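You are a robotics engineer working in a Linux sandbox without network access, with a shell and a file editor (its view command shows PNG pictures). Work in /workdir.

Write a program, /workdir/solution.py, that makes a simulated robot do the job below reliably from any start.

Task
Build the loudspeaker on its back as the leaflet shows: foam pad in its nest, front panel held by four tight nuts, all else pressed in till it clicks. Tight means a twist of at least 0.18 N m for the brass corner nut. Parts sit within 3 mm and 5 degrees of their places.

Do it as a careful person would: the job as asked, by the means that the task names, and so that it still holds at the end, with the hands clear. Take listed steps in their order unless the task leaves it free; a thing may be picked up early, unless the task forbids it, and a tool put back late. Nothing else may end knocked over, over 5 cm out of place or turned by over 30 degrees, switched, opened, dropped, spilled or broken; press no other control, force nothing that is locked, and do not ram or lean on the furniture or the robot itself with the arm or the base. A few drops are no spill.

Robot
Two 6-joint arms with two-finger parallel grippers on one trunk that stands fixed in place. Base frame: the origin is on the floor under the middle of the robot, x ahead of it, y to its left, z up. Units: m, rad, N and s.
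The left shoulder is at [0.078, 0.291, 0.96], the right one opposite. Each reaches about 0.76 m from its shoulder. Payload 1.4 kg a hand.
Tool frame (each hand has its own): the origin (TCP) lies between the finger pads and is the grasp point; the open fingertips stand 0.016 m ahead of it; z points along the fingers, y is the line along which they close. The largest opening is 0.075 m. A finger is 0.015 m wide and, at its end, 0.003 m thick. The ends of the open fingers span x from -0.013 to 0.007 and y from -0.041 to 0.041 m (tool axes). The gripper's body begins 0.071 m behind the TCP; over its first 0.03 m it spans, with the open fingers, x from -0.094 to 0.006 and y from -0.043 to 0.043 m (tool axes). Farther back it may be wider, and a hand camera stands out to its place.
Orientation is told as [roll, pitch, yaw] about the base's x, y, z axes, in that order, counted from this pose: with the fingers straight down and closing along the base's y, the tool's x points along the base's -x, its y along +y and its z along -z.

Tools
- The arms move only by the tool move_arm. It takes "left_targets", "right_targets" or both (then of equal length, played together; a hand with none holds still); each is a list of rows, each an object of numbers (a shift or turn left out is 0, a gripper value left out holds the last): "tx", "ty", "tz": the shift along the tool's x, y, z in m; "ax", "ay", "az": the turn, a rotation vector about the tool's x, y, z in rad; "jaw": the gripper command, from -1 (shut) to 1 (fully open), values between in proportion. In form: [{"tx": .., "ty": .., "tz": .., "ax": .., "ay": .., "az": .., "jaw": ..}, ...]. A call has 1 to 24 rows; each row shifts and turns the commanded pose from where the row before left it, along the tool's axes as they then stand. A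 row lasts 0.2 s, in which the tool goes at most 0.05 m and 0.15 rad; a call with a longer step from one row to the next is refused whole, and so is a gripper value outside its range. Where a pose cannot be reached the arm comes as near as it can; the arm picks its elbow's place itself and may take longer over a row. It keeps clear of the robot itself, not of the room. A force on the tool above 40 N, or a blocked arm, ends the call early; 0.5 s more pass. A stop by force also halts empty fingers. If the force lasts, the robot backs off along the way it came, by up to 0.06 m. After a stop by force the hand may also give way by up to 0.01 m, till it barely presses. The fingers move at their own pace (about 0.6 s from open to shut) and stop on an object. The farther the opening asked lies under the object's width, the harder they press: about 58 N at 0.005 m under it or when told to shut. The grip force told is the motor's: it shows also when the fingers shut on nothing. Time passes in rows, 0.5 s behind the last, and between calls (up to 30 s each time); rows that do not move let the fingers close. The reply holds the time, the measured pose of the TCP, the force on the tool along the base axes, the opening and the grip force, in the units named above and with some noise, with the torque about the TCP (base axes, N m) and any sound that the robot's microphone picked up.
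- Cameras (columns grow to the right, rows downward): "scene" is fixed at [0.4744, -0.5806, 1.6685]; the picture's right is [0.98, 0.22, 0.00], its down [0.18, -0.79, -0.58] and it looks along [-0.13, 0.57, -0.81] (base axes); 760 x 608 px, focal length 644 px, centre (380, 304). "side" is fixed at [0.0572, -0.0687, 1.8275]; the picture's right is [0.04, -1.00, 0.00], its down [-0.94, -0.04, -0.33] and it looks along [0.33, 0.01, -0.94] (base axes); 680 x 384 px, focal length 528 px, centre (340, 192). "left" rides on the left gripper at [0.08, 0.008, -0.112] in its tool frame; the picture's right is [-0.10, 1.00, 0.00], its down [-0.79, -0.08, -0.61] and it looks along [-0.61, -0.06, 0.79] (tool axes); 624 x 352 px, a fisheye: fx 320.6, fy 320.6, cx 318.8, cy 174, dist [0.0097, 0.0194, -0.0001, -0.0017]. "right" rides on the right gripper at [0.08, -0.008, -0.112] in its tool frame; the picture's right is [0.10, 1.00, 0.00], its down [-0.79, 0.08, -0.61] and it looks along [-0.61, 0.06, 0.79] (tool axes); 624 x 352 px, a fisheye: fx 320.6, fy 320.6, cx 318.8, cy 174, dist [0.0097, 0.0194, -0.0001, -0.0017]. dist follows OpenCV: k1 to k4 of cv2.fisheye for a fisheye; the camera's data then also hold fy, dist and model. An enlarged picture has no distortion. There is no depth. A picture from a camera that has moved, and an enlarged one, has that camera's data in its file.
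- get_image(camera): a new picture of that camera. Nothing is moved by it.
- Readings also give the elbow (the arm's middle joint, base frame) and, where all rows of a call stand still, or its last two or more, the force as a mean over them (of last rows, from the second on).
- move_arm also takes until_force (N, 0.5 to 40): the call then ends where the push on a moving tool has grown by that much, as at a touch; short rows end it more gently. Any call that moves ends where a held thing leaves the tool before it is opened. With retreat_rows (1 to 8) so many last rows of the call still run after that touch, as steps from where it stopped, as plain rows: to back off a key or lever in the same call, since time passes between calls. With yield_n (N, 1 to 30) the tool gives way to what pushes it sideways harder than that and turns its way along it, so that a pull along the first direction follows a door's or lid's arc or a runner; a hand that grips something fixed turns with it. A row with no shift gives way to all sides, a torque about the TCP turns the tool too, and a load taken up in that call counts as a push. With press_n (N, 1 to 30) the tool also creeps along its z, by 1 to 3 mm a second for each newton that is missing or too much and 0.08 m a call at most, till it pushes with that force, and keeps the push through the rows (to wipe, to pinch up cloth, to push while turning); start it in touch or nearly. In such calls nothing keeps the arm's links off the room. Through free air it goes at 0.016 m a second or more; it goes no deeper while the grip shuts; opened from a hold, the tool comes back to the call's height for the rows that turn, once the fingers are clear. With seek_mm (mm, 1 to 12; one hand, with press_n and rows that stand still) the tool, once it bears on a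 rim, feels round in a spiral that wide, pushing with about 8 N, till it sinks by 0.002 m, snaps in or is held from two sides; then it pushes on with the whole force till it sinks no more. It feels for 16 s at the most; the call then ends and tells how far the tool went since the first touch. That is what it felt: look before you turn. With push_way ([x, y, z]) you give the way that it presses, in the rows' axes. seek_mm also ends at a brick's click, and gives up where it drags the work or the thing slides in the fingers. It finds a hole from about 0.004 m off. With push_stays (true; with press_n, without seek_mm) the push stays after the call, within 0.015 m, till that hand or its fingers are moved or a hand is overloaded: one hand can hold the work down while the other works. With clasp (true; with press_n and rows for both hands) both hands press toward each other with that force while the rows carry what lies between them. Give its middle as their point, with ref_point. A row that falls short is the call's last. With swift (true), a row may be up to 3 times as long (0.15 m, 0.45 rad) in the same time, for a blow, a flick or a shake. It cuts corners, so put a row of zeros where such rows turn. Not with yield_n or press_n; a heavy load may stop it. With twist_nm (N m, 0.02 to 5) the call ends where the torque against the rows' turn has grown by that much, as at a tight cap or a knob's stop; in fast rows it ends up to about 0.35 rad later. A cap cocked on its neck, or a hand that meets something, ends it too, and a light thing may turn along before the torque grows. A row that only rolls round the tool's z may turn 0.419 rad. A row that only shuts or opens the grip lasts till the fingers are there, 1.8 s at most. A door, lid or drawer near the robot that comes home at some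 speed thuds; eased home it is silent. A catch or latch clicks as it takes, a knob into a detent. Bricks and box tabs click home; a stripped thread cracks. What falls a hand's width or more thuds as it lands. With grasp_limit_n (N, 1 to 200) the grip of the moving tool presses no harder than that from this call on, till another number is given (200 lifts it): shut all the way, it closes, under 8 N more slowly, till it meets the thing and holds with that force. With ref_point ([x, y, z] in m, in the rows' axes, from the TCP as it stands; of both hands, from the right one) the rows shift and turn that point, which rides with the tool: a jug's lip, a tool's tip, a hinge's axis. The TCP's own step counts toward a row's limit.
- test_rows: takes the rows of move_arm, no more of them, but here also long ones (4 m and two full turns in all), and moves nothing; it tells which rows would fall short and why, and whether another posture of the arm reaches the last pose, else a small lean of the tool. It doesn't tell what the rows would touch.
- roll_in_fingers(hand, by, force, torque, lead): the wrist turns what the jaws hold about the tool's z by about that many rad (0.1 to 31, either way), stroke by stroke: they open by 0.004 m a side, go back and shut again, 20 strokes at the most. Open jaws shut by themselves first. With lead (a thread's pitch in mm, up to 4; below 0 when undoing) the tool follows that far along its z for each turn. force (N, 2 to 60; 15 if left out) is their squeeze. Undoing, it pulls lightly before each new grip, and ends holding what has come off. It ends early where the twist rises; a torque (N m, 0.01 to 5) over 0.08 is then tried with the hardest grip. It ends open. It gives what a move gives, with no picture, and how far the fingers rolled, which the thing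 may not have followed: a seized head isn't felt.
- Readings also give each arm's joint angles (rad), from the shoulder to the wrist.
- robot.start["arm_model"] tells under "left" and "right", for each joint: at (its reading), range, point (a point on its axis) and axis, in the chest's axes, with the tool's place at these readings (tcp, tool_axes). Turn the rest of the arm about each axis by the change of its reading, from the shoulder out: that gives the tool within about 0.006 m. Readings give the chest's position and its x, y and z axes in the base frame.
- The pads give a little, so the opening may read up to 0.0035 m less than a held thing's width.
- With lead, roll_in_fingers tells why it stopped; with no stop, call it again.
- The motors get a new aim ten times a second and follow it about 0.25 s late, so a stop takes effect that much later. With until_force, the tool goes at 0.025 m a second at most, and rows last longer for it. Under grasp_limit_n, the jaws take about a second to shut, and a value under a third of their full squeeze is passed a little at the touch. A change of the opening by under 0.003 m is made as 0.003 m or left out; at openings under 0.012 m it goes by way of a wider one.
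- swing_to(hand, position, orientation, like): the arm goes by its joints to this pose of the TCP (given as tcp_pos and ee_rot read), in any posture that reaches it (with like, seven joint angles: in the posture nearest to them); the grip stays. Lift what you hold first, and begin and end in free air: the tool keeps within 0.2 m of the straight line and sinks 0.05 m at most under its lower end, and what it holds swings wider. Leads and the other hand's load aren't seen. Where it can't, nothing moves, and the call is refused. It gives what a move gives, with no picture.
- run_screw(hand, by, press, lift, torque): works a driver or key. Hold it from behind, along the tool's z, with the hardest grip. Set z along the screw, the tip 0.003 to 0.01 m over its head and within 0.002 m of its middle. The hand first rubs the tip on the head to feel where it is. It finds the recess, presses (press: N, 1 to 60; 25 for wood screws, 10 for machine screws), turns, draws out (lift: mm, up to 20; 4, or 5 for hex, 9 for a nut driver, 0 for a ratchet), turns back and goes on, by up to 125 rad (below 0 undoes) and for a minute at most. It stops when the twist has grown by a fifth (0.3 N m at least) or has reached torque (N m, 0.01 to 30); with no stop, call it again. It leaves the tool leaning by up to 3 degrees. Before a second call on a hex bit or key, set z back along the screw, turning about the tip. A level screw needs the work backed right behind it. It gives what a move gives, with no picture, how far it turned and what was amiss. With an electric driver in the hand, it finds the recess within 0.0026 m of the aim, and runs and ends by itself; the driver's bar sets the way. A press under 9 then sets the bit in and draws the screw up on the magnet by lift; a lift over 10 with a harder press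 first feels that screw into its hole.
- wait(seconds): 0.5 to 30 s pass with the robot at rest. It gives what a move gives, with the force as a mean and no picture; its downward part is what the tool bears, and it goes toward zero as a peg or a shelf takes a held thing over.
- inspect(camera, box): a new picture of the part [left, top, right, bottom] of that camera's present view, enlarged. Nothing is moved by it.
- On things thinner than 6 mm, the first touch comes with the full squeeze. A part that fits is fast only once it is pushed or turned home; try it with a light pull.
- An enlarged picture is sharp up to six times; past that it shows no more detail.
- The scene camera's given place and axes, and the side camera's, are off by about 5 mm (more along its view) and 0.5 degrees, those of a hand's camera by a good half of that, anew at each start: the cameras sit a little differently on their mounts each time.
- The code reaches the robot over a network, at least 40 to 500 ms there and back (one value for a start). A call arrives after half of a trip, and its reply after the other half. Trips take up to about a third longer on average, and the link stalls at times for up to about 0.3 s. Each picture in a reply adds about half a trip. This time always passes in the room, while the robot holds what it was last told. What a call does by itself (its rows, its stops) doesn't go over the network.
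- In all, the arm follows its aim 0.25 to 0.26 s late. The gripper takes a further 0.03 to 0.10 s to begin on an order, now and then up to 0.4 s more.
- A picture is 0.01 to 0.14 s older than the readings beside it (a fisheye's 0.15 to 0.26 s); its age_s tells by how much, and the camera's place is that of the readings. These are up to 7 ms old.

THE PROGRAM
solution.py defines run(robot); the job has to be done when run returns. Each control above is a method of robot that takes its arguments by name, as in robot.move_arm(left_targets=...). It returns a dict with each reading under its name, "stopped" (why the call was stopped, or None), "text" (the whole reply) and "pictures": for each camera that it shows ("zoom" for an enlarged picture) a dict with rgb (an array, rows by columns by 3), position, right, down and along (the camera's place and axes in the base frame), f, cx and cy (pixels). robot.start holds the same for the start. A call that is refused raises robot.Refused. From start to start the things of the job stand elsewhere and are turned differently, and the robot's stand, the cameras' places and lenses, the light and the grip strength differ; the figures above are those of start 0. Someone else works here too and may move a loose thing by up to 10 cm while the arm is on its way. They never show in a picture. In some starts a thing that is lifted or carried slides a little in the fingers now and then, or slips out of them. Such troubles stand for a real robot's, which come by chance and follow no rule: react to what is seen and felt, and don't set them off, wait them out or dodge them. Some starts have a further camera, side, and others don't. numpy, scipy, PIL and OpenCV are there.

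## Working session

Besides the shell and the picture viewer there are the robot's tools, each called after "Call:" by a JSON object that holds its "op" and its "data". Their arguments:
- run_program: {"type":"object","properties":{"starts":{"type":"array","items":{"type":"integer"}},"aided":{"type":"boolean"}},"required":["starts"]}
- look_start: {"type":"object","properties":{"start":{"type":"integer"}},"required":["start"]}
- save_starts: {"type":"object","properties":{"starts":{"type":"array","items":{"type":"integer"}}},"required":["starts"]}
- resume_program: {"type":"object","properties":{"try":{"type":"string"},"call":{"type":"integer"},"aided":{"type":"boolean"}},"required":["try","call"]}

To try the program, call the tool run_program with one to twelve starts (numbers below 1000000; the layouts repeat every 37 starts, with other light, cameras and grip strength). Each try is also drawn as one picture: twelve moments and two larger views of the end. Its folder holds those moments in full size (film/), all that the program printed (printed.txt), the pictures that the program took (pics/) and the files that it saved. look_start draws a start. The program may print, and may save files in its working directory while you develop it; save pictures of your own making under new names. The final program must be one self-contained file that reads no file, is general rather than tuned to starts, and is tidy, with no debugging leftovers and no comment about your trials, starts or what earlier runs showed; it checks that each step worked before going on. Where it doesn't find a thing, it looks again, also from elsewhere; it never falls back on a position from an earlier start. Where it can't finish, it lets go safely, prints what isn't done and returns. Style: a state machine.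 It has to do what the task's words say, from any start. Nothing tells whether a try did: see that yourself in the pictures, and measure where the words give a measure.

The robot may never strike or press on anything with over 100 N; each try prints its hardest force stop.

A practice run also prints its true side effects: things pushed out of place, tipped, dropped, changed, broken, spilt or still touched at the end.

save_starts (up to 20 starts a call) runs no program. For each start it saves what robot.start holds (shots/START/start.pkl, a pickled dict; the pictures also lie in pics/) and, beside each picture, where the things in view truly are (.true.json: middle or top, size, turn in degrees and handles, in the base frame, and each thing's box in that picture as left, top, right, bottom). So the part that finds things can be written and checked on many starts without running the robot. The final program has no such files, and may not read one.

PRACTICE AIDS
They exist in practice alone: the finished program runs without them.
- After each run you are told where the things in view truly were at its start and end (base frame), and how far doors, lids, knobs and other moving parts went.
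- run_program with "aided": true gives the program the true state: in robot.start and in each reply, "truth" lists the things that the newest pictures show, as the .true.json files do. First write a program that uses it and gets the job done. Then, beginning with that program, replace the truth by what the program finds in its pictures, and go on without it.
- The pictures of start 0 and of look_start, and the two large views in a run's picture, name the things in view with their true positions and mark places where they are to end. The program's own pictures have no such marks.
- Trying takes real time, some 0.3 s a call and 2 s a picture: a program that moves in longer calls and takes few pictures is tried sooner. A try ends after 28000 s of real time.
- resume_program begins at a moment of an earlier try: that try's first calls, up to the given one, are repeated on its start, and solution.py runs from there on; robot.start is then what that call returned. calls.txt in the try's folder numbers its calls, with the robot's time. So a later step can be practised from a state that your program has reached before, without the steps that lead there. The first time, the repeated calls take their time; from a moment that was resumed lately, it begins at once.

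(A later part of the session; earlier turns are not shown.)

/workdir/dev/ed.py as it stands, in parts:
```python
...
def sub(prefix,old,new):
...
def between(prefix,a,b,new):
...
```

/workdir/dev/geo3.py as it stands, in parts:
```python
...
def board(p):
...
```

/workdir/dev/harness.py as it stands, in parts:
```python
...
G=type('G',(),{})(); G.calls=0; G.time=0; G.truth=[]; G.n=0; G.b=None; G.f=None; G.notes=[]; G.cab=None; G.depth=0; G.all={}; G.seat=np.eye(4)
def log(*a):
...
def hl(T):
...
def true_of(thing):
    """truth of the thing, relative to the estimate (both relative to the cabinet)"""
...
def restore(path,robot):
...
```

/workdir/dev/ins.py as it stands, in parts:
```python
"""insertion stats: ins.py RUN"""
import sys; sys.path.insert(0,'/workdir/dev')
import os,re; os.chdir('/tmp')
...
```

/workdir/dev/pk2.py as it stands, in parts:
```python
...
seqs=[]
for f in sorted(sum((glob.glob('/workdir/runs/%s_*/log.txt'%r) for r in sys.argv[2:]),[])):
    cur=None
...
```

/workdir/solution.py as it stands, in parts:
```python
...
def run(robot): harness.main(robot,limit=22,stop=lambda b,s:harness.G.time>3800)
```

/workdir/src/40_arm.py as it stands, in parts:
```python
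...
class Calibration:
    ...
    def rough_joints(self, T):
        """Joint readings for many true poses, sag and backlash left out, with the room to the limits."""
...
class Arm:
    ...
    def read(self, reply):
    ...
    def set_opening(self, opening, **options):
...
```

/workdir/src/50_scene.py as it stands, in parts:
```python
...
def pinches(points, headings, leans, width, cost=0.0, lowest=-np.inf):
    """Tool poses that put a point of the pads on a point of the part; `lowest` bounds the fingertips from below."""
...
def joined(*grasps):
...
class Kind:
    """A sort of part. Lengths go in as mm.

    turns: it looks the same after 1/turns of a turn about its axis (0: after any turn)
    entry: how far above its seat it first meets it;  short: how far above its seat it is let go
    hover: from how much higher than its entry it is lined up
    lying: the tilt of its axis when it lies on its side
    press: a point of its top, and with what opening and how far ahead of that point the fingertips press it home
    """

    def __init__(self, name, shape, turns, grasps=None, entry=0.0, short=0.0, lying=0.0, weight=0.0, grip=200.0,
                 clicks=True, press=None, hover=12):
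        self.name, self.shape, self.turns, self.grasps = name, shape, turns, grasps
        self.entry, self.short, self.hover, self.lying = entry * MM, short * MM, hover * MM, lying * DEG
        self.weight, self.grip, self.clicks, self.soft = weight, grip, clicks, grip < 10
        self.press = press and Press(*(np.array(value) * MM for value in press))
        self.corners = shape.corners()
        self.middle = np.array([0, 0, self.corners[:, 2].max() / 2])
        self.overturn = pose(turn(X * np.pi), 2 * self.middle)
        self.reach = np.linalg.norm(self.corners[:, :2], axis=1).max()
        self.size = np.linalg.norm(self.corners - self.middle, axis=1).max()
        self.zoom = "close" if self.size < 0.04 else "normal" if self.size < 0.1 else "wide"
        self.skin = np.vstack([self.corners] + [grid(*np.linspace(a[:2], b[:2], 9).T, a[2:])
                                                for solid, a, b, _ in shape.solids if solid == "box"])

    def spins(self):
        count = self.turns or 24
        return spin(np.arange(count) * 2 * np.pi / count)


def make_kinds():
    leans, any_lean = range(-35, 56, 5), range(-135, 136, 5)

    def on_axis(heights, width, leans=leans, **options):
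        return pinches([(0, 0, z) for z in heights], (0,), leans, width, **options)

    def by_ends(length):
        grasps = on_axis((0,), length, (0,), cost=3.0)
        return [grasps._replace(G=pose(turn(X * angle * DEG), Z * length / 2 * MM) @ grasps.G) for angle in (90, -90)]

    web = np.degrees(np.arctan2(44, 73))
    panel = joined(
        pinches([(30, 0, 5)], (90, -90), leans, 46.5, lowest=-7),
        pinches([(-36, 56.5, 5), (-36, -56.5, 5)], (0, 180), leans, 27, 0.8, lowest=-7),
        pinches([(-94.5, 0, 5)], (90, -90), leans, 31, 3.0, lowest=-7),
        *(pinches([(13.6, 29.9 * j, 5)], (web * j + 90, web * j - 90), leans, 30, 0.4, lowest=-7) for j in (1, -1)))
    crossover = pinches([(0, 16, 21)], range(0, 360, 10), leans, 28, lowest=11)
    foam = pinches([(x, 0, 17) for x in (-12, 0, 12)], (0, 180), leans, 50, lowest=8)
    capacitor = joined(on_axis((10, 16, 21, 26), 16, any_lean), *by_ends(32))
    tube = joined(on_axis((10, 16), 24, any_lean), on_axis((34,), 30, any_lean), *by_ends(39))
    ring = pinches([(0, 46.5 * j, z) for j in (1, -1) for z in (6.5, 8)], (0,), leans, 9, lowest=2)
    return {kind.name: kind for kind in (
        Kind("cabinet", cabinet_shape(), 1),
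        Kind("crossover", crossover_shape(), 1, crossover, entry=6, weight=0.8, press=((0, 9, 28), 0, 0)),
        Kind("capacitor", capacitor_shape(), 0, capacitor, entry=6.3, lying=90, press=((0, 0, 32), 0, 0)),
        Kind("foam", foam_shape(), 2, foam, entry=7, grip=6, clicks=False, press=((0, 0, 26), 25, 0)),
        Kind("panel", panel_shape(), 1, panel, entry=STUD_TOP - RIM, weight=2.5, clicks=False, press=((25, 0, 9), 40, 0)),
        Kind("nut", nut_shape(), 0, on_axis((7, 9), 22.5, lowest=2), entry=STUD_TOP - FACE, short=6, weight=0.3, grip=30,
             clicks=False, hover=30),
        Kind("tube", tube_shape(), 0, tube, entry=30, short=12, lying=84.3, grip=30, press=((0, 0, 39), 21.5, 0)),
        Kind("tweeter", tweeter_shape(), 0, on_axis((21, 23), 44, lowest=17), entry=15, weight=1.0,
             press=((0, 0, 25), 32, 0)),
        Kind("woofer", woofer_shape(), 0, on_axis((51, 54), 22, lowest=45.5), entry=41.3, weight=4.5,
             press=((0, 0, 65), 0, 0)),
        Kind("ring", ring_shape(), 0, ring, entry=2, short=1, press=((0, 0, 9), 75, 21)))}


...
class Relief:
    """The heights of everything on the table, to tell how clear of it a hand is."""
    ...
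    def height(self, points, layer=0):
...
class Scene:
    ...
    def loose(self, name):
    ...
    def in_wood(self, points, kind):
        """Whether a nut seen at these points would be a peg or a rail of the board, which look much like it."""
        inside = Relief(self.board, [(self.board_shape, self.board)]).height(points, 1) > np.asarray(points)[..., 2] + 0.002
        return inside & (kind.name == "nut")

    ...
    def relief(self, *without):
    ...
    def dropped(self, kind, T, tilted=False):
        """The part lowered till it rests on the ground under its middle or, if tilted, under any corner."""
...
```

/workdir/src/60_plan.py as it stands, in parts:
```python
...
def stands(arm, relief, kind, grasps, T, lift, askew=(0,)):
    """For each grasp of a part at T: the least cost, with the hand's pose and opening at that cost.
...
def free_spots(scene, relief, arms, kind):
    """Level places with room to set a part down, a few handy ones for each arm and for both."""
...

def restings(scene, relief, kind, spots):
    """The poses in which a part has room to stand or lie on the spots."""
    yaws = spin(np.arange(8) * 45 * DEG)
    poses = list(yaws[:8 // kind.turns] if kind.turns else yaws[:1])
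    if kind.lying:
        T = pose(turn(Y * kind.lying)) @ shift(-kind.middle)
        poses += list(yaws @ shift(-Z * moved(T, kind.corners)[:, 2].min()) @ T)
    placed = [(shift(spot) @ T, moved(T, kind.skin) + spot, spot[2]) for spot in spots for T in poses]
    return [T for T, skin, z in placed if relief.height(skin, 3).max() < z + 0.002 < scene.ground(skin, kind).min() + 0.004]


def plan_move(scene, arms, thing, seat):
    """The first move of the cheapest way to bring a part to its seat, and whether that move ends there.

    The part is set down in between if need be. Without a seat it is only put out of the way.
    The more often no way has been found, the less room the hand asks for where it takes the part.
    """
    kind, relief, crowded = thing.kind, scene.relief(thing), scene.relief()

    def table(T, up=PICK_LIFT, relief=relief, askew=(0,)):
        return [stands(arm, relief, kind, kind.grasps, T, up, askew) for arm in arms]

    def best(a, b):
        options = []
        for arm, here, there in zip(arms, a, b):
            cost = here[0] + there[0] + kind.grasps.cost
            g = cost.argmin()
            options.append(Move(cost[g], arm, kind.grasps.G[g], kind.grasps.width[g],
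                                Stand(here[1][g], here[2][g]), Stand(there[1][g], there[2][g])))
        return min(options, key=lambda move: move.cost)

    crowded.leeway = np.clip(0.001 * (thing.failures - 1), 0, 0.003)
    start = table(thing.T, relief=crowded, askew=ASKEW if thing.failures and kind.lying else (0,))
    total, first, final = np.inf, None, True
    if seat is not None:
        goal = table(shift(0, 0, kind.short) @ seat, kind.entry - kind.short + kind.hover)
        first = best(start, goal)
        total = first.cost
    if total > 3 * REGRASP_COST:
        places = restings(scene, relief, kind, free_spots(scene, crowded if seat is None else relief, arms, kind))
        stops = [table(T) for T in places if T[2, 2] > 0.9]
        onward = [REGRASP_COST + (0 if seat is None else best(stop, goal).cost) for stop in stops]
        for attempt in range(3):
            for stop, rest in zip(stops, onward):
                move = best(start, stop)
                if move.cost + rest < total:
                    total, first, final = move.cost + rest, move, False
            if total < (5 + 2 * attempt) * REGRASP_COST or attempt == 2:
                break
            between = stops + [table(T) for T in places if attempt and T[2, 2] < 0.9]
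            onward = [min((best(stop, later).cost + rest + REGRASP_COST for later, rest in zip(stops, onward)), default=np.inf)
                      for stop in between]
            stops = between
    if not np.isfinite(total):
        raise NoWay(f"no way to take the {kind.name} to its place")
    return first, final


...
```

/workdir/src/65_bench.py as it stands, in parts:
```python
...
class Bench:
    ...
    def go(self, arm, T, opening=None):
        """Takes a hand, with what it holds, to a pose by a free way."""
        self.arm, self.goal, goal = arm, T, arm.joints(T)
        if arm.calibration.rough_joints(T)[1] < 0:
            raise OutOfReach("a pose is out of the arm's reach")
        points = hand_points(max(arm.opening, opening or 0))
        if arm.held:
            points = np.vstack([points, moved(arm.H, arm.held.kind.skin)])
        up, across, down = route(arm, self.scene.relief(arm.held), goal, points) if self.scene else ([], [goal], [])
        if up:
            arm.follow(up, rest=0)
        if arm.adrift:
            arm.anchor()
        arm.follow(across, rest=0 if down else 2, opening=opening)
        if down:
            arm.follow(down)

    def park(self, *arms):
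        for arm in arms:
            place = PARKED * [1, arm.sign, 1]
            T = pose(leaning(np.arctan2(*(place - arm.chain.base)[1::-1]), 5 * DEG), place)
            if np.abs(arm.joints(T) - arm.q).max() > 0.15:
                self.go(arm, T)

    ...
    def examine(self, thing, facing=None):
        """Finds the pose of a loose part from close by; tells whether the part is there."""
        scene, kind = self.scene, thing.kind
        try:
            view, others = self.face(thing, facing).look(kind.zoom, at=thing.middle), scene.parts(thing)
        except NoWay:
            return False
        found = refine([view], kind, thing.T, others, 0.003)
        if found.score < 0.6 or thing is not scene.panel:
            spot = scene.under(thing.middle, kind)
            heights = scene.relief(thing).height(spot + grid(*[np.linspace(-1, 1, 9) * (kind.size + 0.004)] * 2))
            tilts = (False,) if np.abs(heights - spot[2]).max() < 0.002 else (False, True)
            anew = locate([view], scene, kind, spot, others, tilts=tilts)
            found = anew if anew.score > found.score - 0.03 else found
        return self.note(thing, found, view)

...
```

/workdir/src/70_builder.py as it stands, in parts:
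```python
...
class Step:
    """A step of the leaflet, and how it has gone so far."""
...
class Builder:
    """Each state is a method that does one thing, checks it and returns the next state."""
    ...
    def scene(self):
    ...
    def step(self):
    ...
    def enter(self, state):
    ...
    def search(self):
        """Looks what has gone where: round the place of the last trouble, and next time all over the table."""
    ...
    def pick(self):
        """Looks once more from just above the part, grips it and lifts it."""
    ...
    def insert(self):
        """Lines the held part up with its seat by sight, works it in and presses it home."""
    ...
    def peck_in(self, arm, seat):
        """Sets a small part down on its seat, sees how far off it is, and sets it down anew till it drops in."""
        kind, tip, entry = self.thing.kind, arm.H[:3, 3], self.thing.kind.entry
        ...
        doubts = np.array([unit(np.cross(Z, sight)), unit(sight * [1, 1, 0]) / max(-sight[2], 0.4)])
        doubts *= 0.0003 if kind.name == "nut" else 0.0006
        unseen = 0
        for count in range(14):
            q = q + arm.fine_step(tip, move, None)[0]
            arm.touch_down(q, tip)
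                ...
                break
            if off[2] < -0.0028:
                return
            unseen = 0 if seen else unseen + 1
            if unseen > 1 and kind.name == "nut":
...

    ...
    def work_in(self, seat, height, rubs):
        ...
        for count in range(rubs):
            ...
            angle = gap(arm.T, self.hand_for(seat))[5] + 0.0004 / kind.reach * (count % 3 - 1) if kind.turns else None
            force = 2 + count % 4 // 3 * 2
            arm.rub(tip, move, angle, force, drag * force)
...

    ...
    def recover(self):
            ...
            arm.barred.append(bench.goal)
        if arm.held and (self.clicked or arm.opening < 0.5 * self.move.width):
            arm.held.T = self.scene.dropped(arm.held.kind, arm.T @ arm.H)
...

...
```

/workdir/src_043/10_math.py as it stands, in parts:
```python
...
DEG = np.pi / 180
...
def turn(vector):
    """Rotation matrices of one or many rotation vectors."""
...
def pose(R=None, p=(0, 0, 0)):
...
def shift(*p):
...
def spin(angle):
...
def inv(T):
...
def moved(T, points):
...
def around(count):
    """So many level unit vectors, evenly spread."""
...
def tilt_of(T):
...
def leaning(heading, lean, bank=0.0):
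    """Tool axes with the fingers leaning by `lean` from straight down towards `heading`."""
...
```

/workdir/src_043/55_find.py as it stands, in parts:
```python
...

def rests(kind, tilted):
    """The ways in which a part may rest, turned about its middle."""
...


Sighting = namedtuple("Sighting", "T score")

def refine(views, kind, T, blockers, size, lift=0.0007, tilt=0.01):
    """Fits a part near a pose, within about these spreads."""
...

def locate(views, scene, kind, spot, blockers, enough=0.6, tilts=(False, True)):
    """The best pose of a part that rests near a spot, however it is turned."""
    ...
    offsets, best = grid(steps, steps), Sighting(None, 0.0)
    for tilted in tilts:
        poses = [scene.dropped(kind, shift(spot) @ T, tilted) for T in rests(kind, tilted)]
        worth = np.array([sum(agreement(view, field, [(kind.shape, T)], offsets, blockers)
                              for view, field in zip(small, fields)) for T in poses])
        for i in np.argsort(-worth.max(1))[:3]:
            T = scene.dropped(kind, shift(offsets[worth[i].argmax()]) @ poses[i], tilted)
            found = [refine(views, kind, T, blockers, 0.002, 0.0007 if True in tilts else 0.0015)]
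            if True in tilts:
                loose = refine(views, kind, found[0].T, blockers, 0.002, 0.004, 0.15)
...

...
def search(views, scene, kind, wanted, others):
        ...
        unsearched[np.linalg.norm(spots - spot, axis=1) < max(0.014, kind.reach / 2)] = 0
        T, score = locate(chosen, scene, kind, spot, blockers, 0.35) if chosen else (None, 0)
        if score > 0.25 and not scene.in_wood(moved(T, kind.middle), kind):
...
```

```bash
cd /workdir && sed -n 172,180p runs/044_start26/calls.txt | cut -c1-200; dev/sl 044_start26 124 150 | cut -c1-300;  sed -n 1001,1009p runs/044_start24/calls.txt | cut -c1-200; dev/sl 044_start24 753 800 | cut -c1-400; ls runs/044_start24 | grep my20; ls runs/044_start26 | grep my02
```

```text
172 299.5 s inspect
173 301.7 s move_arm
174 303.4 s move_arm
175 308.0 s move_arm
176 309.8 s move_arm
177 311.4 s wait
178 312.4 s move_arm
179 314.4 s move_arm
180 315.2 s swing_to

SET_DOWN c180 held.00 e(-164.5 63.2 -29.7) t90#23 lower [82.5 392.9 -0.6] lower [82.6 392.9 -0.6] jaw 38 -> 38.0 
LOOK c191 see l120/-10/-0 .05 t93 e(-167.7 61.8 -9.5) t90#24 see l-104/-1/0 .12 t93 e(-167.7 61.8 -9.5) t90#25 
SEARCH c200 search tube 8 0.68[-91.8 -441.9 9.0] 0.55[-180.2 92.1 10.2] 0.49[-187.0 -94.5 9.7] 0.41[-180.1 136.4 8.3] 0.27[-24.1 -17.6 30.1] search capacitor 8 0.72[-94.7 440.3 -2.4] 
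LOOK c212 silver 0.00 see l120/-10/0 .85 t90 e(1.5 -0.9 0.3) t90#26 silver -0.52 see l60/26/0 .54 t90 e(1.4 -0.4 0.4) t90#27 silver 0.00 see l-90/17/-0 .65 t90 e(0.7 -0.0 0.3) t90#28 
PLAN c223 plan capacitor left 7.0 relay to [-80.7 -203.8 28.5] 58/-30/0 -30/60/0 G [-12.4 0.0 28.5] open [38.0 38.0] 
PICK c223 silver 0.00 see l57/-30/-0 .76 t90 e(1.3 -1.2 0.3) t90#29 trim 58/-30/0 [-1.5 -1.4 1.4] -> [0.7 0.1 0.2] 3 calls jaw 0 -> 14.6 
1001 1878.8 s move_arm
1002 1880.4 s move_arm
1003 1881.8 s move_arm
1004 1883.2 s move_arm
1005 1884.6 s move_arm
1006 1886.2 s wait
1007 1887.3 s move_arm
1008 1888.3 s move_arm
1009 1890.3 s move_arm
jaw 64 -> 64.0 
SEARCH c1010 search tube 5 0.53[-39.2 -310.4 11.3] 0.28[89.2 20.3 113.7] 0.17[0.5 -3.2 110.1] 0.16[40.4 42.4 111.8] 
LOOK c1023 see r105/-10/-0 .50 t86 e(-1.0 2.8 -1.9) t86#205 
PLAN c1026 plan tube right 4.7 final -136/-41/-0 30/45/0 G [-7.1 0.0 43.9] open [52.0 52.0] 
PICK c1026 see r-136/-40/-1 .58 t87 e(-1.8 -1.4 -2.6) t86#206 trim -136/-43/-1 [-1.6 0.8 -0.2] -> [-1.3 -0.4 0.3] 3 calls jaw 0 -> 28.0 see r-137/-43/-4 .63 t87 e(-2.2 -1.4 -2.9) t86#207 
INSERT c1039 held.68 e(1.1 0.9 -0.3) t2#208 cab.64(0.2 -1.1 1.0) held.61 e(0.4 1.7 0.2) t1#210 cab.61(0.2 -0.4 1.2) peck 29/45/-13 [1.5 1.1 29.9] lag [-1.7 35.5 -0.5 15.4 12.4 2.3] cab.62(-0.3 1.0 1.0) landed 0.65 off [1.88 0.45 0.1] tilt 0.7 Fz 2.7 #213 peck 30/44/-13 [-1.4 0.1 25.6] lag [-2.3 24.5 1.7 11.7 12.6 1.5] cab.63(0.1 0.2 0.9) landed 0.47 off [-6.72 -2.89 -4.1] tilt 0.2 Fz 0.8 #215 in [
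CHECK c1056 cab.62(2.1 1.4 0.7) see r150/-10/-1 .77 t0 e(-0.8 -0.3 2.4) t0#217 
PRESS c1061 see r-70/0/1 .46 t0 e(0.4 -0.9 2.5) t0#218 trim -70/0/0 [-0.4 1.8 6.0] -> [0.3 0.0 3.0] 2 calls p4(-2.3 1.5 39.8) p9(-2.3 1.2 38.8) p15(-2.7 1.1 37.6) p21(-4.1 0.3 34.6) 
CHECK c1075 
LOOK c1075 see r-135/-10/-0 .63 t0 e(-3.0 -0.6 -0.2) t0#219 
PLAN c1078 plan tube right 2.3 final -120/-10/0 -75/-10/0 G [0.8 0.0 44.0] open [52.0 52.0] 
PICK c1078 see r-121/-10/0 .69 t0 e(-2.6 -1.7 -0.1) t0#220 trim -121/-10/0 [-0.4 -1.6 -1.3] -> [-0.1 -0.8 -0.1] 1 calls jaw 0 -> 28.7 see r-121/-10/0 .50 t0 e(-1.8 0.2 0.7) t0#221 
my200_tube.jpg
my201_tube.jpg
my202_held.jpg
my203_tube.jpg
my204_tube.jpg
my205_tube.jpg
my206_tube.jpg
my207_tube.jpg
my208_held.jpg
my209_cab.jpg
my020_capacitor.jpg
my021_capacitor.jpg
my022_capacitor.jpg
my023_held.jpg
my024_capacitor.jpg
my025_capacitor.jpg
my026_capacitor.jpg
my027_capacitor.jpg
my028_capacitor.jpg
my029_capacitor.jpg
```

```bash
cd /workdir && sed -n 124,132p runs/044_start26/log.txt | cut -c1-200; python3 dev/mont.py 3 420 runs/044_start26/my02[2346]_* runs/044_start24/my20[47]_*
```

```text
capacitor: stopped in row 7 (left hand): the force on the tool passed its limit at 44 N (the readings are from after the stop); the commanded pose is now the measured one
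SET_DOWN capacitor c180 t315 u57 r476
   held 0.00 [0.0 0.0 0.0 0.0 0.0 0.0] w 10.9 err [-164.5 63.2 -29.7] y-32 t90 #23
   lower [82.5 392.9 -0.6]
   lower [82.6 392.9 -0.6]
   jaw 38 -> 38.0
LOOK capacitor c191 t335 u57 r502
   see capacitor l 120/-10/-0 0.05 moved [0.0 0.0 0.0] 0.0deg tilt 93 err [-167.7 61.8 -9.5] y-32 t90 #24
   see capacitor l -104/-1/0 0.12 moved [0.0 0.0 0.0] 0.0deg tilt 93 err [-167.7 61.8 -9.5] y-32 t90 #25
```

View /workdir/view/m.png

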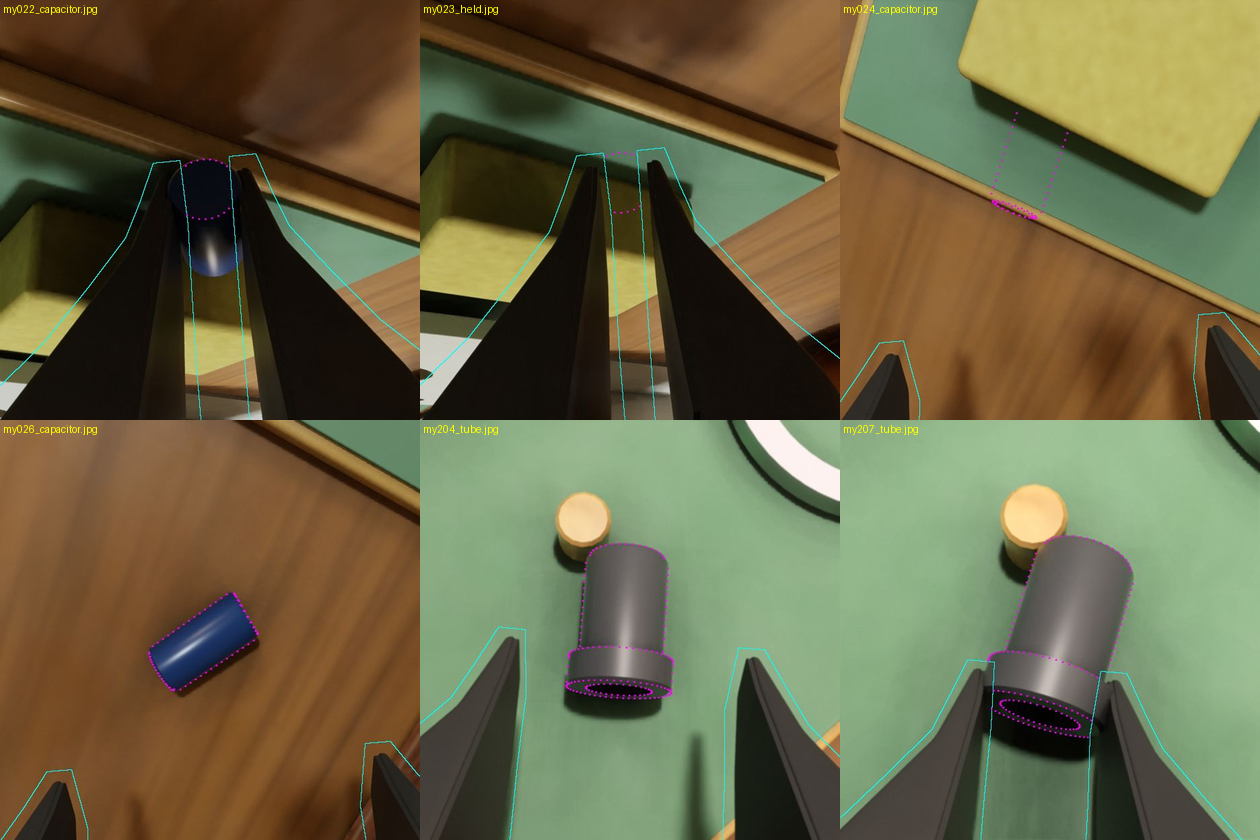

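```bash
cd /workdir && python3 - <<'E'
import re,glob
for d in sorted(glob.glob('runs/04[1-4]_start*')):
    t=open(d+'/log.txt').read()
    out=[]
    for m in re.finditer(r'^INSERT (woofer|tweeter|crossover|panel) c(\d+) t(\d+).*\n((?: .*\n)*)',t,re.M):
        parts=re.split(r'\n   in \[.*',m[4])
        out.append(m[1][:2]+':'+'+'.join(str(p.count('   rub')) for p in parts[:2])+('c' if 'snap' in m[4] else '')+('!' if 'TROUBLE' in m[4] else ''))
    print(d[5:],*out)
E
sed -n 745,768p runs/044_start22/log.txt | cut -c1-100
```

```text
041_start0 cr:3+0c pa:8+24! pa:7+0 tw:2+0c wo:4+0c
041_start1 cr:5+1c pa:4+0 tw:4+0 wo:4+0c
041_start10 cr:0! cr:0! cr:4+6 cr:1+0c pa:1+0 tw:0+0c wo:1+0c
041_start11 cr:1+0c pa:16+12 tw:9+4c wo:2+2c
041_start14
041_start16 cr:6+0c
041_start19 cr:4+0c pa:6+0 tw:1+0c wo:1+0c
041_start3 cr:3+0c pa:2+4 tw:2+0c wo:4+0c
041_start5 cr:3+0c pa:4+0 tw:4+0c wo:4+0c
041_start7 cr:1+0c
042_start14 cr:0! cr:1+0c pa:4+5
042_start16 cr:1+0c pa:2+0
042_start2 cr:1+0c pa:24! pa:14+0
042_start7 cr:24! cr:24! cr:0! cr:0+4c pa:6+0
043_start12 cr:4+0c pa:1+1
043_start13 cr:3+0c pa:4+0 tw:10+1c wo:1+0c
043_start15
043_start17 cr:2+0c pa:1+0 tw:2+0c wo:2+0c
043_start18 cr:8+0c pa:2+0 tw:4+0c wo:4+0c
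043_start4 cr:3+0c
043_start6 cr:16+0c pa:1+0 tw:4+0c wo:4+0c
043_start7 cr:1+4! cr:4+0c pa:4+12! pa:4+0 tw:3+0c wo:0+1c
043_start8 cr:1+0c pa:0+2 tw:12+0 wo:4+0c
043_start9 cr:4+0c pa:4+0 tw:1+0c wo:8+0c
044_start12 cr:5+0c pa:4+0 tw:1+0c wo:1+0c
044_start15 cr:1+0c pa:7+0
044_start20
044_start21 cr:3+0c pa:4+0 tw:4+0c wo:20+8c
044_start22 cr:2+0c pa:2+0 tw:3+0c wo:8+12! wo:15+12! wo:24! wo:5+4c
044_start23
044_start24 cr:2+0c pa:3+0 tw:4+0c wo:8+4c
044_start25 cr:1+0c pa:0! pa:4+0 tw:4+0c wo:4+0c
044_start26 cr:0! cr:2+0c pa:4+0 tw:0! tw:4+12! tw:4+12! tw:4+12! tw:4+0 tw:2+0 tw:4+0 tw:1+0 tw:1+0 tw:1+0 tw:0+2 tw:0+12! tw:0+0 tw:1+0
044_start4 cr:2+0c pa:7+1 tw:4+0c wo:1+0c
   cabinet 0.80/330 [0.2 0.0 -0.4] [1.6 -1.3 0.0] total [1.1 -2.9 5.5] true [1.0 -1.0 -1570.8] #211
   trim 165/-5/-0 [-0.3 0.2 1.1] -> [-0.3 0.2 1.1] 0 calls
   lower [-0.8 0.4 42.1]
   rub [0.9 -0.4 42.1] d0.4 -> [-0.2 0.1 42.3] Fz -2.7
   rub [-0.8 1.2 42.3] d0.5 -> [-2.3 3.5 41.5] Fz -3.0
   rub [0.6 -1.6 41.5] d0.3 -> [-2.1 -1.1 41.7] Fz -3.7
   rub [1.4 1.3 41.7] d0.8 -> [1.2 4.1 40.4] Fz -3.1
   rub [-1.4 -1.1 40.4] d0.3 -> [-3.9 -3.7 40.2] Fz -2.9
   rub [1.8 -0.1 40.2] d0.0 -> [-0.1 1.2 40.6] Fz -1.5
   rub [-1.3 1.2 40.6] d0.1 -> [-2.7 1.7 40.1] Fz -3.8
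   rub [-0.0 -2.0 40.1] d0.0 -> [-5.2 -1.6 37.2] Fz -2.9
   in [-5.2 -1.6 37.2]
   rub [-0.2 -1.0 7.3] d0.4 -> [-1.5 -2.1 7.4] Fz -2.4
   rub [0.1 1.2 7.4] d0.3 -> [-0.9 0.6 7.3] Fz -3.1
   rub [0.7 -1.5 7.3] d0.4 -> [-0.8 -1.9 7.0] Fz -3.8
   rub [1.0 1.6 7.0] d0.9 -> [-1.2 3.8 5.0] Fz -3.0
   rub [-0.9 -1.2 5.0] d0.3 -> [-3.1 -1.1 5.1] Fz -2.4
   rub [1.9 -0.5 5.1] d0.3 -> [0.9 -1.3 5.9] Fz -3.5
   rub [-0.8 2.1 5.9] d0.5 -> [-4.7 3.8 4.9] Fz -2.1
   rub [0.0 -1.9 4.9] d0.3 -> [-4.0 0.3 4.1] Fz -2.6
   rub [2.3 0.5 4.1] d0.6 -> [2.7 0.9 5.9] Fz -3.8
   rub [-2.4 0.5 5.9] d0.5 -> [-3.8 0.1 4.5] Fz -2.2
   rub [1.6 -1.7 4.5] d0.4 -> [0.3 -1.1 5.2] Fz -1.9
   rub [0.6 2.6 5.2] d1.1 -> [-0.3 3.6 4.2] Fz -1.6
```

```bash
cd /workdir && grep -A45 "^INSERT nut c448" runs/044_start15/log.txt | grep "peck" | cut -c1-100; dev/pk 044 nut | awk '{printf "%s:%d ", $1, gsub(/\(/,"(")} END {print ""}';  dev/pk 043 nut | awk '{printf "%s:%d ", $1, gsub(/\(/,"(")} END {print ""}'; grep -h "peck" runs/04[34]*/log.txt | python3 -c "
import sys,re,numpy as np
a=np.array([[float(x) for x in re.search(r'lag \[(.*)\]',l)[1].split()] for l in sys.stdin])
print(len(a)); print(np.percentile(a[:,3],[1,5,25,50,75,95,99]),np.percentile(a[:,4],[1,5,25,50,75,95,99]))"
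```

```text
   peck 74/-4/-0 [-2.7 -3.2 9.7] lag [2.4 39.5 -15.1 21.5 14.8 2.6]
   peck 74/-3/-0 [-2.4 -0.1 9.8] lag [3.3 35.0 -7.2 10.0 13.8 2.1]
   peck 74/-3/-1 [0.9 -1.9 9.6] lag [2.9 36.5 -10.3 23.6 12.6 2.8]
   peck 74/-3/-0 [-2.8 -0.3 9.1] lag [2.6 39.1 -16.6 20.5 11.6 1.1]
   peck 74/-3/-0 [-3.0 -0.0 8.8] lag [3.0 40.7 -20.2 19.0 12.4 1.5]
   peck 74/-3/-1 [0.1 -2.1 9.0] lag [2.3 39.5 -17.3 25.5 12.7 2.0]
   peck 74/-3/-0 [-3.5 -1.7 8.7] lag [0.8 38.5 -17.2 17.7 14.3 2.0]
   peck 74/-3/-1 [0.1 -2.2 8.4] lag [0.8 39.3 -19.6 28.7 15.6 2.8]
   peck 74/-3/-1 [-3.2 -0.6 7.9] lag [1.0 44.4 -30.7 28.8 14.5 1.4]
12:1 12:2 12:1 12:3 15:1 15:9 15:1 15:1 21:1 21:1 21:1 21:1 22:1 22:1 22:1 22:2 24:3 24:3 24:1 24:1 25:2 25:1 25:1 25:1 26:1 26:2 26:1 26:1 4:4 4:1 4:1 4:1 
12:3 12:1 13:6 13:1 13:1 13:1 17:1 17:1 17:1 17:1 18:2 18:1 18:1 18:3 6:2 6:2 6:1 6:1 7:1 7:1 7:3 7:1 8:1 8:2 8:1 8:2 9:2 9:1 9:1 9:2 
176
[-4.55   1.025  7.4   11.75  15.425 24.5   32.65 ] [ 2.575  5.1    9.85  12.35  14.5   17.625 21.15 ]
```

```bash
cd /workdir && cp -r src src_044 && cat > /tmp/e1.py <<'E'
import sys; sys.path.insert(0,'/workdir/dev')
from ed import *
sub('65','[1::-1]), 5 * DEG), place)','[1::-1]), 15 * DEG), place)')
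# pecks
sub('70','''0.0003 if kind.name == "nut" else 0.0006
        unseen = 0
''','''0.0003 if kind.name == "nut" else 0.0009
        unseen, heights = 0, [0.0]
''')
sub('70','''            if off[2] < -0.0028:
                return
''','''            if off[2] < min(max(heights[-3:]) - 0.0022, -0.0028):
                return
            heights.append(off[2])
''')
sub('70','force = 2 + count % 4 // 3 * 2','force = 2 + kind.weight / 3 + count % 4 // 3 * 2')
sub('70','''        if arm.held and (self.clicked or''','''        if arm.held:
            arm.set_opening(0)
        if arm.held and (self.clicked or''')
# kinds
sub('50','''    lying: the tilt of its axis when it lies on its side
''','''    lying: the tilt of its axis when it lies on its side, as it usually does
    tumbles: how else it may lie after a fall, as turns about its x and y;  righting: the grasps to set it upright then
''')
sub('50','clicks=True, press=None, hover=12):','clicks=True, press=None, hover=12, tumbles=(), righting=None):')
sub('50','''        self.press = press and''','''        self.tumbles, self.righting = [np.array([x, y, 0]) * DEG for x, y in tumbles], righting or grasps
        self.press = press and''')
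sub('50','leans, any_lean = range(-35, 56, 5), range(-135, 136, 5)','leans, any_lean, all_round = range(-35, 56, 5), range(-135, 136, 5), range(-180, 180, 5)')
sub('50','''    foam = pinches(''','''    overturned = joined(pinches([(0, 16, 21)], range(0, 360, 90), range(-60, 76, 5), 28, lowest=11),
                        pinches([(0, 0, 2), (0, 16, 2)], (90, -90), all_round, 44, 1.0))
    foam = pinches(''')
sub('50','entry=6, weight=0.8, press=((0, 9, 28), 0, 0)),','''entry=6, weight=0.8, press=((0, 9, 28), 0, 0),
             tumbles=[(0, 108), (0, -108), (-101, 0), (147, 0), (180, 0)], righting=overturned),''')
sub('50','clicks=False, hover=30),','clicks=False, hover=30, tumbles=[(0, 90)], righting=on_axis((5.5, 8), 22.5, any_lean)),')
sub('50','press=((0, 0, 25), 32, 0)),','''press=((0, 0, 25), 32, 0), tumbles=[(0, 66), (0, 85), (0, 155), (0, 180)], righting=on_axis((20,), 44, all_round)),''')
sub('50','''entry=41.3, weight=4.5,
             press=((0, 0, 65), 0, 0)),''','''entry=7.3, weight=4.5,
             press=((0, 0, 65), 0, 0), hover=46, tumbles=[(0, 60)]),''')
sub('50','''.height(points, 1) > np.asarray(points)[..., 2] + 0.002
        return inside & (kind.name == "nut")''','''.height(points, 1)
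        return (height > np.maximum(points[..., 2] - 0.008, self.board[2, 3] + 0.005)) & (kind.name == "nut")''')
sub('50','inside = Relief(','height = Relief(')
# finder
between('55','def rests(kind, tilted):','Sighting = namedtuple','''def rests(kind, how):
    """The poses, about its middle, in which a part may rest: level, tilted by something under it, or tumbled."""
    count = int(2 * np.pi * kind.size / 0.006)
    yaws = spin(np.arange(count) * 2 * np.pi / count)
    standing = yaws[:count // kind.turns + 1] if kind.turns else yaws[:1]
    if how == "tumbled":
        poses, tilts = [], kind.tumbles
    elif how == "tilted":
        angles = (18,) if kind.name in ("crossover", "foam") else (18, 38)
        poses = [pose(turn(axis * angle * DEG)) @ T for axis in around(8) for angle in angles for T in standing]
        tilts = [Y * (kind.lying + angle * DEG) for angle in (-18, 18) if kind.lying]
    else:
        poses, tilts = list(standing) + [pose(turn(X * np.pi))] * (kind.name == "tube"), [Y * kind.lying] * bool(kind.lying)
    return [T @ shift(-kind.middle) for T in poses + [T @ pose(turn(tilt)) for T in yaws for tilt in tilts]]


''')
sub('55','enough=0.6, tilts=(False, True)):','hows, enough=0.6):')
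sub('55','''    for tilted in tilts:
        poses = [scene.dropped(kind, shift(spot) @ T, tilted) for T in rests(kind, tilted)]
''','''    for how in (how for how in hows if how != "tumbled" or kind.tumbles):
        poses = [scene.dropped(kind, shift(spot) @ T, how == "tilted") for T in rests(kind, how)]
''')
sub('55','''@ poses[i], tilted)
            found = [refine(views, kind, T, blockers, 0.002, 0.0007 if True in tilts else 0.0015)]
            if True in tilts:''','''@ poses[i], how == "tilted")
            found = [refine(views, kind, T, blockers, 0.002, 0.0015 if hows == ["level"] else 0.0007)]
            if hows != ["level"]:''')
sub('55','locate(chosen, scene, kind, spot, blockers, 0.35)','locate(chosen, scene, kind, spot, blockers, ["level", "tilted", "tumbled"], 0.35)')
sub('65','''            tilts = (False,) if np.abs(heights - spot[2]).max() < 0.002 else (False, True)
            anew = locate([view], scene, kind, spot, others, tilts=tilts)
            found = anew if anew.score > found.score - 0.03 else found
''','''            hows = ["level"] if np.abs(heights - spot[2]).max() < 0.002 else ["level", "tilted"]
            anew, tumbled = (locate([view], scene, kind, spot, others, some) for some in (hows, ["tumbled"]))
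            anew = tumbled if tumbled.score > anew.score + 0.03 else anew
            found = anew if anew.score > found.score - 0.03 else found
''')
# planner
between('60','def restings(','    placed = [','''def restings(scene, relief, kind, spots, tilts):
    """The poses in which a part has room on the spots, upright or with one of the tilts."""
    yaws = spin(np.arange(8) * 45 * DEG)
    poses = list(yaws[:8 // kind.turns] if kind.turns else yaws[:1])
    for tilt in tilts:
        T = pose(turn(tilt)) @ shift(-kind.middle)
        poses += list(yaws @ shift(-Z * moved(T, kind.corners)[:, 2].min()) @ T)
''')
sub('60','''Without a seat it is only put out of the way.
''','''Without a seat it is only put out of the way; after a fall, set upright.
''')
sub('60','''scene.relief(thing), scene.relief()

''','''scene.relief(thing), scene.relief()
    grasps, tilts = kind.grasps, [Y * kind.lying] * bool(kind.lying)
    if kind.tumbles and tilt_of(thing.T) > 50 * DEG:
        nearly_upright = 20 * DEG * np.unique(np.sign(kind.tumbles), axis=0)
        grasps, tilts, seat = kind.righting, [*kind.tumbles, *nearly_upright], None

''')
sub('60','stands(arm, relief, kind, kind.grasps, T, up, askew)','stands(arm, relief, kind, grasps, T, up, askew)')
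sub('60','there[0] + kind.grasps.cost','there[0] + grasps.cost')
sub('60','arm, kind.grasps.G[g], kind.grasps.width[g],','arm, grasps.G[g], grasps.width[g],')
sub('60','''else relief, arms, kind))
        stops = [table(T) for T in places if T[2, 2] > 0.9]
        onward = [REGRASP_COST + (0 if seat is None else best(stop, goal).cost) for stop in stops]
        for attempt in range(3):''','''else relief, arms, kind), tilts)
        upright = [T for T in places if T[2, 2] > 0.9]
        stops = [table(T) for T in upright]
        onward = [REGRASP_COST + (8 * tilt_of(T) if seat is None else best(stop, goal).cost) for T, stop in zip(upright, stops)]
        for attempt in range(4):''')
sub('60','REGRASP_COST or attempt == 2:','REGRASP_COST or attempt == 3:')
sub('60','if attempt and T[2, 2] < 0.9]','if attempt == 1 and T[2, 2] < 0.9]')
E
cat dev/ed.py; python3 /tmp/e1.py; cd dev; python3 names.py | grep -v "unused local"; grep -n "locate(\|rests(\|in_wood(" *.py ../src/*.py | cut -c1-140; cat ../src/10_math.py | sed -n 1,134p | grep -n "def \|^[A-Z]"
```

```text
import glob
def sub(prefix,old,new):
    f=glob.glob('/workdir/src/%s*.py'%prefix)[0] if prefix[0].isdigit() else prefix; s=open(f).read()
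    assert s.count(old)==1,(f,s.count(old),old[:60]); open(f,'w').write(s.replace(old,new))
def between(prefix,a,b,new):
    f=glob.glob('/workdir/src/%s*.py'%prefix)[0] if prefix[0].isdigit() else prefix; s=open(f).read()
    assert s.count(a)==1,(f,s.count(a),a); i=s.index(a); j=s.index(b,i+1) if b else len(s); open(f,'w').write(s[:i]+new+s[j:])
unused: ['run']
unused methods: ['survey', 'choose', 'slide', 'search', 'plan', 'check', 'stance', 'screw', 'tighten', 'recover', 'finish']
long lines: []
c4.py:8:        T,sc=locate([v],S,k,t.middle*[1,1,0]+[.003,-.003,S.ground(t.middle)],.012,S.parts(t)); dt=time.time()-t0
c4.py:12:        other=locate([v],S,k,t.middle*[1,1,0]+[.035,.03,S.ground(t.middle)],.012,S.parts(t))[1] if s<6 else 0
e61.py:32:between('55','def silver_end(','def locate(','''def shows_blue(view, kind, T, blockers):
e62.py:5:sub('50','''    def under(self, point, kind):''','''    def in_wood(self, points, kind):
e62.py:12:''','''    free &= ~scene.in_wood(spots, kind)
e62.py:16:            off''','''        if score > 0.25 and not scene.in_wood(moved(T, kind.middle), kind):
e62.py:21:        if (found.score <= SEEN or self.scene.in_wood(moved(found.T, kind.middle), kind)
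exp.py:49:    def locate(s,a,t,v,size=.004,brute=False,z=.001):
exp.py:67:        _,a,P=best; s.travel(a,P,opening=.075); return s.locate(a,t,a.look('close',at=t.middle),.008,brute)
exp.py:71:        s.locate(a,t,a.look('close',at=t.middle),.003)
exp.py:113:        a=m.arm; a.set_opening(m.place.opening,grasp_limit_n=200); a.glide(shift(0,0,.03)@a.T,pace=.5); s.locate(a,t,a.look('clos
m1.py:14:        v=V[0].cut(t.middle,k.size+.015); T,sc=locate([v],S,k,t.middle*[1,1,0]+[0,0,.7705],.006,S.parts(t))
nut1.py:54:        e.push(b,None,None,edge,(3,6,10,15,20,26,31),t.kind.name,c); e.relax(b); b.glide(shift(0,0,.03)@T); b.set_opening(.075); 
sv7.py:6:    a=track(v,t,bl,t.middle,np.diag([.001,.001,.0005]),np.diag([.008,.008,.05])); b=locate([v],S,k,S.under(t.middle,k),bl); c=refin
../src/50_scene.py:199:    def in_wood(self, points, kind):
../src/55_find.py:105:def rests(kind, how):
../src/55_find.py:164:def locate(views, scene, kind, spot, blockers, hows, enough=0.6):
../src/55_find.py:172:        poses = [scene.dropped(kind, shift(spot) @ T, how == "tilted") for T in rests(kind, how)]
../src/55_find.py:215:    free &= ~scene.in_wood(spots, kind)
../src/55_find.py:225:        T, score = locate(chosen, scene, kind, spot, blockers, ["level", "tilted", "tumbled"], 0.35) if chosen else (N
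../src/55_find.py:226:        if score > 0.25 and not scene.in_wood(moved(T, kind.middle), kind):
../src/65_bench.py:173:            anew, tumbled = (locate([view], scene, kind, spot, others, some) for some in (hows, ["tumbled"]))
../src/65_bench.py:181:        if (found.score <= SEEN or self.scene.in_wood(moved(found.T, kind.middle), kind)
14:MM = 1e-3
15:DEG = np.pi / 180
16:X, Y, Z = np.eye(3)
17:FINGERS_DOWN = np.diag([-1.0, 1.0, -1.0])
18:RNG = np.random.default_rng(0)
43:def turn(vector):
51:def rotvec(R):
55:def pose(R=None, p=(0, 0, 0)):
63:def shift(*p):
67:def spin(angle):
71:def inv(T):
76:def moved(T, points):
80:def unit(v):
85:def wrap(angle):
89:def around(count):
95:def grid(xs, ys, zs=(0,)):
99:def yaw_of(T):
103:def heading_of(T, near):
108:def tilt_of(T):
112:def swing(a, b):
118:def blend(A, B, parts):
125:def gap(A, B):
130:def leaning(heading, lean, bank=0.0):
```

```bash
cd /workdir && sed -n 108,117p src/10_math.py && cat > dev/tumble.py <<'E'
"""dev: lay parts in tumbled poses, then let the state machine right them."""
import harness
from harness import *
def lay(b,thing,tilt,drop):
    S,arms,kind=b.scene,b.bench.arms,thing.kind; g=kind.righting; rel,cr=S.relief(thing),S.relief()
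    start=[stands(a,cr,kind,g,thing.T,PICK_LIFT) for a in arms]; best=None
    places=restings(S,rel,kind,free_spots(S,cr,arms,kind)[:7],[np.array([*tilt,0])*DEG])
    for T in [T for T in places if T[2,2]<.99]:
        for a,here in zip(arms,start):
            if not np.isfinite(here[0].min()): continue
            there=stands(a,rel,kind,g,shift(0,0,drop)@T,PICK_LIFT); c=here[0]+there[0]+g.cost; i=c.argmin()
            if best is None or c[i]<best.cost: best=Move(c[i],a,g.G[i],g.width[i],Stand(here[1][i],here[2][i]),Stand(there[1][i],there[2][i]))
    if best is None or not np.isfinite(best.cost): log('LAY none',kind.name,tilt); return False
    log('LAY',kind.name,tilt,'%.1f'%best.cost,hl(best.pick.T),hl(best.place.T))
    b.move,b.final=best,False
    s=b.enter(State.PICK)
    if s is not State.SET_DOWN: return False
    b.enter(s); return True
def until(b,state,ends):
    while state not in ends and state is not State.DONE:
        try: state=b.enter(state)
        except Exception as t: b.trouble,state=t,State.RECOVER; b.step.troubles+=1
        if state is State.PICK and b.final and State.INSERT in ends: break
    return state
def main(robot,jobs,then=(),limit=14):
    G.stop=lambda b,s:G.time>3000; G.limit=limit; G.t0=time.time()
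    b=G.b=Builder(robot); G.cab=[t for t in robot.start['truth'] if 'cabinet' in t['name']][0]; G.cab0=G.cab['centre']; G.colour=[0]
    until(b,State.SURVEY,[State.CHOOSE]); steps=list(b.steps); slide=Builder.slide_wanted; Builder.slide_wanted=lambda s:np.zeros(3); b.rescues=9
    out=[]
    for name,tilts in jobs:
        b.steps=[Step(*[s for s in LEAFLET if s[0]==name][0])]
        state=until(b,State.CHOOSE,[State.PLAN]); thing=b.thing
        for *tilt,drop in tilts:
            for k in range(2):
                if state is State.DONE: break
                try: ok=lay(b,b.thing,tilt,drop); state=State.LOOK
                except Exception as t:
                    if not isinstance(t,Trouble): raise
                    b.trouble,state,ok=t,State.RECOVER,False
                state=until(b,state,[State.PLAN])
                if ok: break
            out.append('%s%s=%.0f/%s'%(name[:3],tilt,np.degrees(tilt_of(b.thing.T)),true_of(b.thing).split()[-1]))
        if state is not State.DONE: state=until(b,state,[State.INSERT])
        out.append('->%s;'%true_of(b.thing).split()[-1])
        if state is State.DONE: break
        if name=='nut':
            for other in b.scene.loose('nut'): other.failures=float(other is not b.thing)
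    print(*out); Builder.slide_wanted=slide
    if then and state is not State.DONE:
        b.steps=[steps[i] for i in then]; b.run(State.CHOOSE)
    print('left:',[s.name for s in b.steps],'t %.0f cpu %.0f'%(G.time,time.process_time()),*G.notes[:12])
E
cat > dev/t19.py <<'E'
from harness import *
import sys
ck=sorted(glob.glob('/workdir/runs/044_start%s/ck*.pkl'%sys.argv[1]))[2]
restore(ck,None); b=G.b; S=b.scene
for a in b.bench.arms:
    place=PARKED*[1,a.sign,1]; print([round(float(a.calibration.rough_joints(pose(leaning(np.arctan2(*(place-a.chain.base)[1::-1]),l*DEG),place))[1]),2) for l in (5,15,25)])
for name in ('crossover','nut','tweeter','woofer'):
    t=S.loose(name)[0]; T0=t.T; m=t.middle
    for tilt in t.kind.tumbles:
        out=[]
        for yaw in (0,90,200):
            t.T=S.dropped(t.kind,shift(m)@spin(yaw*DEG)@pose(turn(tilt))@shift(-t.kind.middle)); c=time.process_time()
            try: mv,f=plan_move(S,b.bench.arms,t,b.seat); out.append('%.1f %s>%s t%.0f %.0fs'%(mv.cost,hl(mv.pick.T),hl(mv.place.T),np.degrees(tilt_of(mv.place.T@inv(mv.G))),time.process_time()-c))
            except NoWay: out.append('NOWAY %.0fs'%(time.process_time()-c))
        print(name,np.degrees(tilt[:2]),' | '.join(out),flush=True)
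    t.T=T0
print(resource.getrusage(0).ru_maxrss/1024)
E
cd dev; export OMP_NUM_THREADS=1 OPENBLAS_NUM_THREADS=1; timeout 560 python3 t19.py 26
```

```text
def tilt_of(T):
    return np.arccos(np.clip(T[2, 2], -1, 1))


def swing(a, b):
    """The shortest rotation that takes direction a to direction b."""
    axis = np.cross(a, b) + 1e-9 * np.cross(a, (1, 2, 3))
    return turn(unit(axis) * np.arctan2(np.linalg.norm(axis), np.dot(a, b)))


[0.08, 0.26, 0.32]
[0.12, 0.29, 0.33]
crossover [  0. 108.] NOWAY 12s | NOWAY 10s | NOWAY 10s
crossover [   0. -108.] NOWAY 10s | 9.9 90/53/0>-135/-35/0 t20 6s | NOWAY 11s
crossover [-101.    0.] 5.1 90/-26/-0>-45/55/-0 t20 6s | 5.1 -0/36/-0>90/-45/-0 t20 6s | 5.2 -70/-26/-0>-45/55/-0 t20 6s
crossover [147.   0.] 7.4 90/-53/0>-45/59/-0 t101 9s | 2.5 -0/18/0>-90/-15/0 t180 11s | 2.6 -70/-18/0>90/15/0 t180 11s
crossover [180.   0.] 4.7 90/-40/0>90/39/-0 t101 9s | 5.1 -0/30/0>135/-49/-0 t101 9s | 4.7 -70/-40/0>90/39/-0 t101 9s
nut [ 0. 90.] 6.1 -0/-15/0>-0/55/0 t20 11s | 1.4 -90/0/0>-0/0/0 t90 13s | 3.4 20/35/0>-135/-35/0 t20 11s
tweeter [ 0. 66.] 3.7 -0/-16/0>15/50/0 t0 5s | 2.4 -90/11/0>-135/-35/0 t20 5s | 2.9 20/31/0>-150/-35/0 t0 5s
tweeter [ 0. 85.] 3.9 -0/-15/0>-0/50/0 t20 4s | 8.9 -90/20/0>-135/-45/0 t20 4s | 4.1 20/45/0>-150/-40/0 t0 4s
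tweeter [  0. 155.] 4.7 -14/-16/6>-90/55/0 t85 14s | 10.0 -90/25/0>-135/-45/0 t85 15s | 3.7 20/40/0>-90/-30/0 t85 16s
tweeter [  0. 180.] 6.2 -75/-35/0>45/60/0 t85 16s | 6.2 -75/-35/0>45/60/0 t85 15s | 6.2 -70/-35/-0>45/60/0 t85 16s
woofer [ 0. 60.] NOWAY 4s | NOWAY 4s | NOWAY 4s
296.17578125
```

```bash
cd /workdir && cat > /tmp/e2.py <<'E'
import sys; sys.path.insert(0,'/workdir/dev')
from ed import *
sub('60','grasps, tilts, seat = kind.righting, [*kind.tumbles, *nearly_upright], None','grasps, tilts, seat, crowded = kind.righting, [*kind.tumbles, *nearly_upright], None, scene.relief(thing)')
sub('50','range(-60, 76, 5)','range(-55, 76, 5)')
sub('/workdir/dev/t19.py',"('crossover','nut','tweeter','woofer')","sys.argv[2:]")
sub('/workdir/dev/t19.py',"in t.kind.tumbles:","in t.kind.tumbles[:2]:")
E
python3 /tmp/e2.py; cd dev; export OMP_NUM_THREADS=1 OPENBLAS_NUM_THREADS=1; (timeout 560 python3 t19.py 26 crossover woofer > /tmp/a.txt &  timeout 560 python3 t19.py 4 crossover woofer nut > /tmp/b.txt; wait); cat /tmp/a.txt /tmp/b.txt
```

```text
[0.08, 0.26, 0.32]
[0.12, 0.29, 0.33]
crossover [  0. 108.] 6.2 -0/-33/0>-45/55/0 t20 7s | 4.1 90/-33/0>-45/55/0 t20 6s | NOWAY 12s
crossover [   0. -108.] NOWAY 11s | 5.3 90/53/0>-135/-35/0 t20 6s | 5.5 20/-33/-0>45/55/-0 t20 6s
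woofer [ 0. 60.] NOWAY 3s | 8.8 82/-4/-13>-0/55/0 t0 3s | 2.6 20/30/0>75/-30/0 t0 3s
294.33984375
[0.11, 0.29, 0.33]
[0.09, 0.27, 0.33]
crossover [  0. 108.] NOWAY 15s | 4.3 90/-38/0>-0/50/0 t20 7s | NOWAY 13s
crossover [   0. -108.] NOWAY 13s | NOWAY 14s | NOWAY 13s
woofer [ 0. 60.] NOWAY 5s | 3.1 -90/25/0>120/-35/0 t0 4s | 2.4 20/30/0>75/-30/0 t0 4s
nut [ 0. 90.] 3.2 -0/-25/0>45/45/0 t20 17s | 3.5 90/-25/0>45/45/0 t20 17s | 0.9 20/0/0>45/0/0 t90 20s
309.66015625
```

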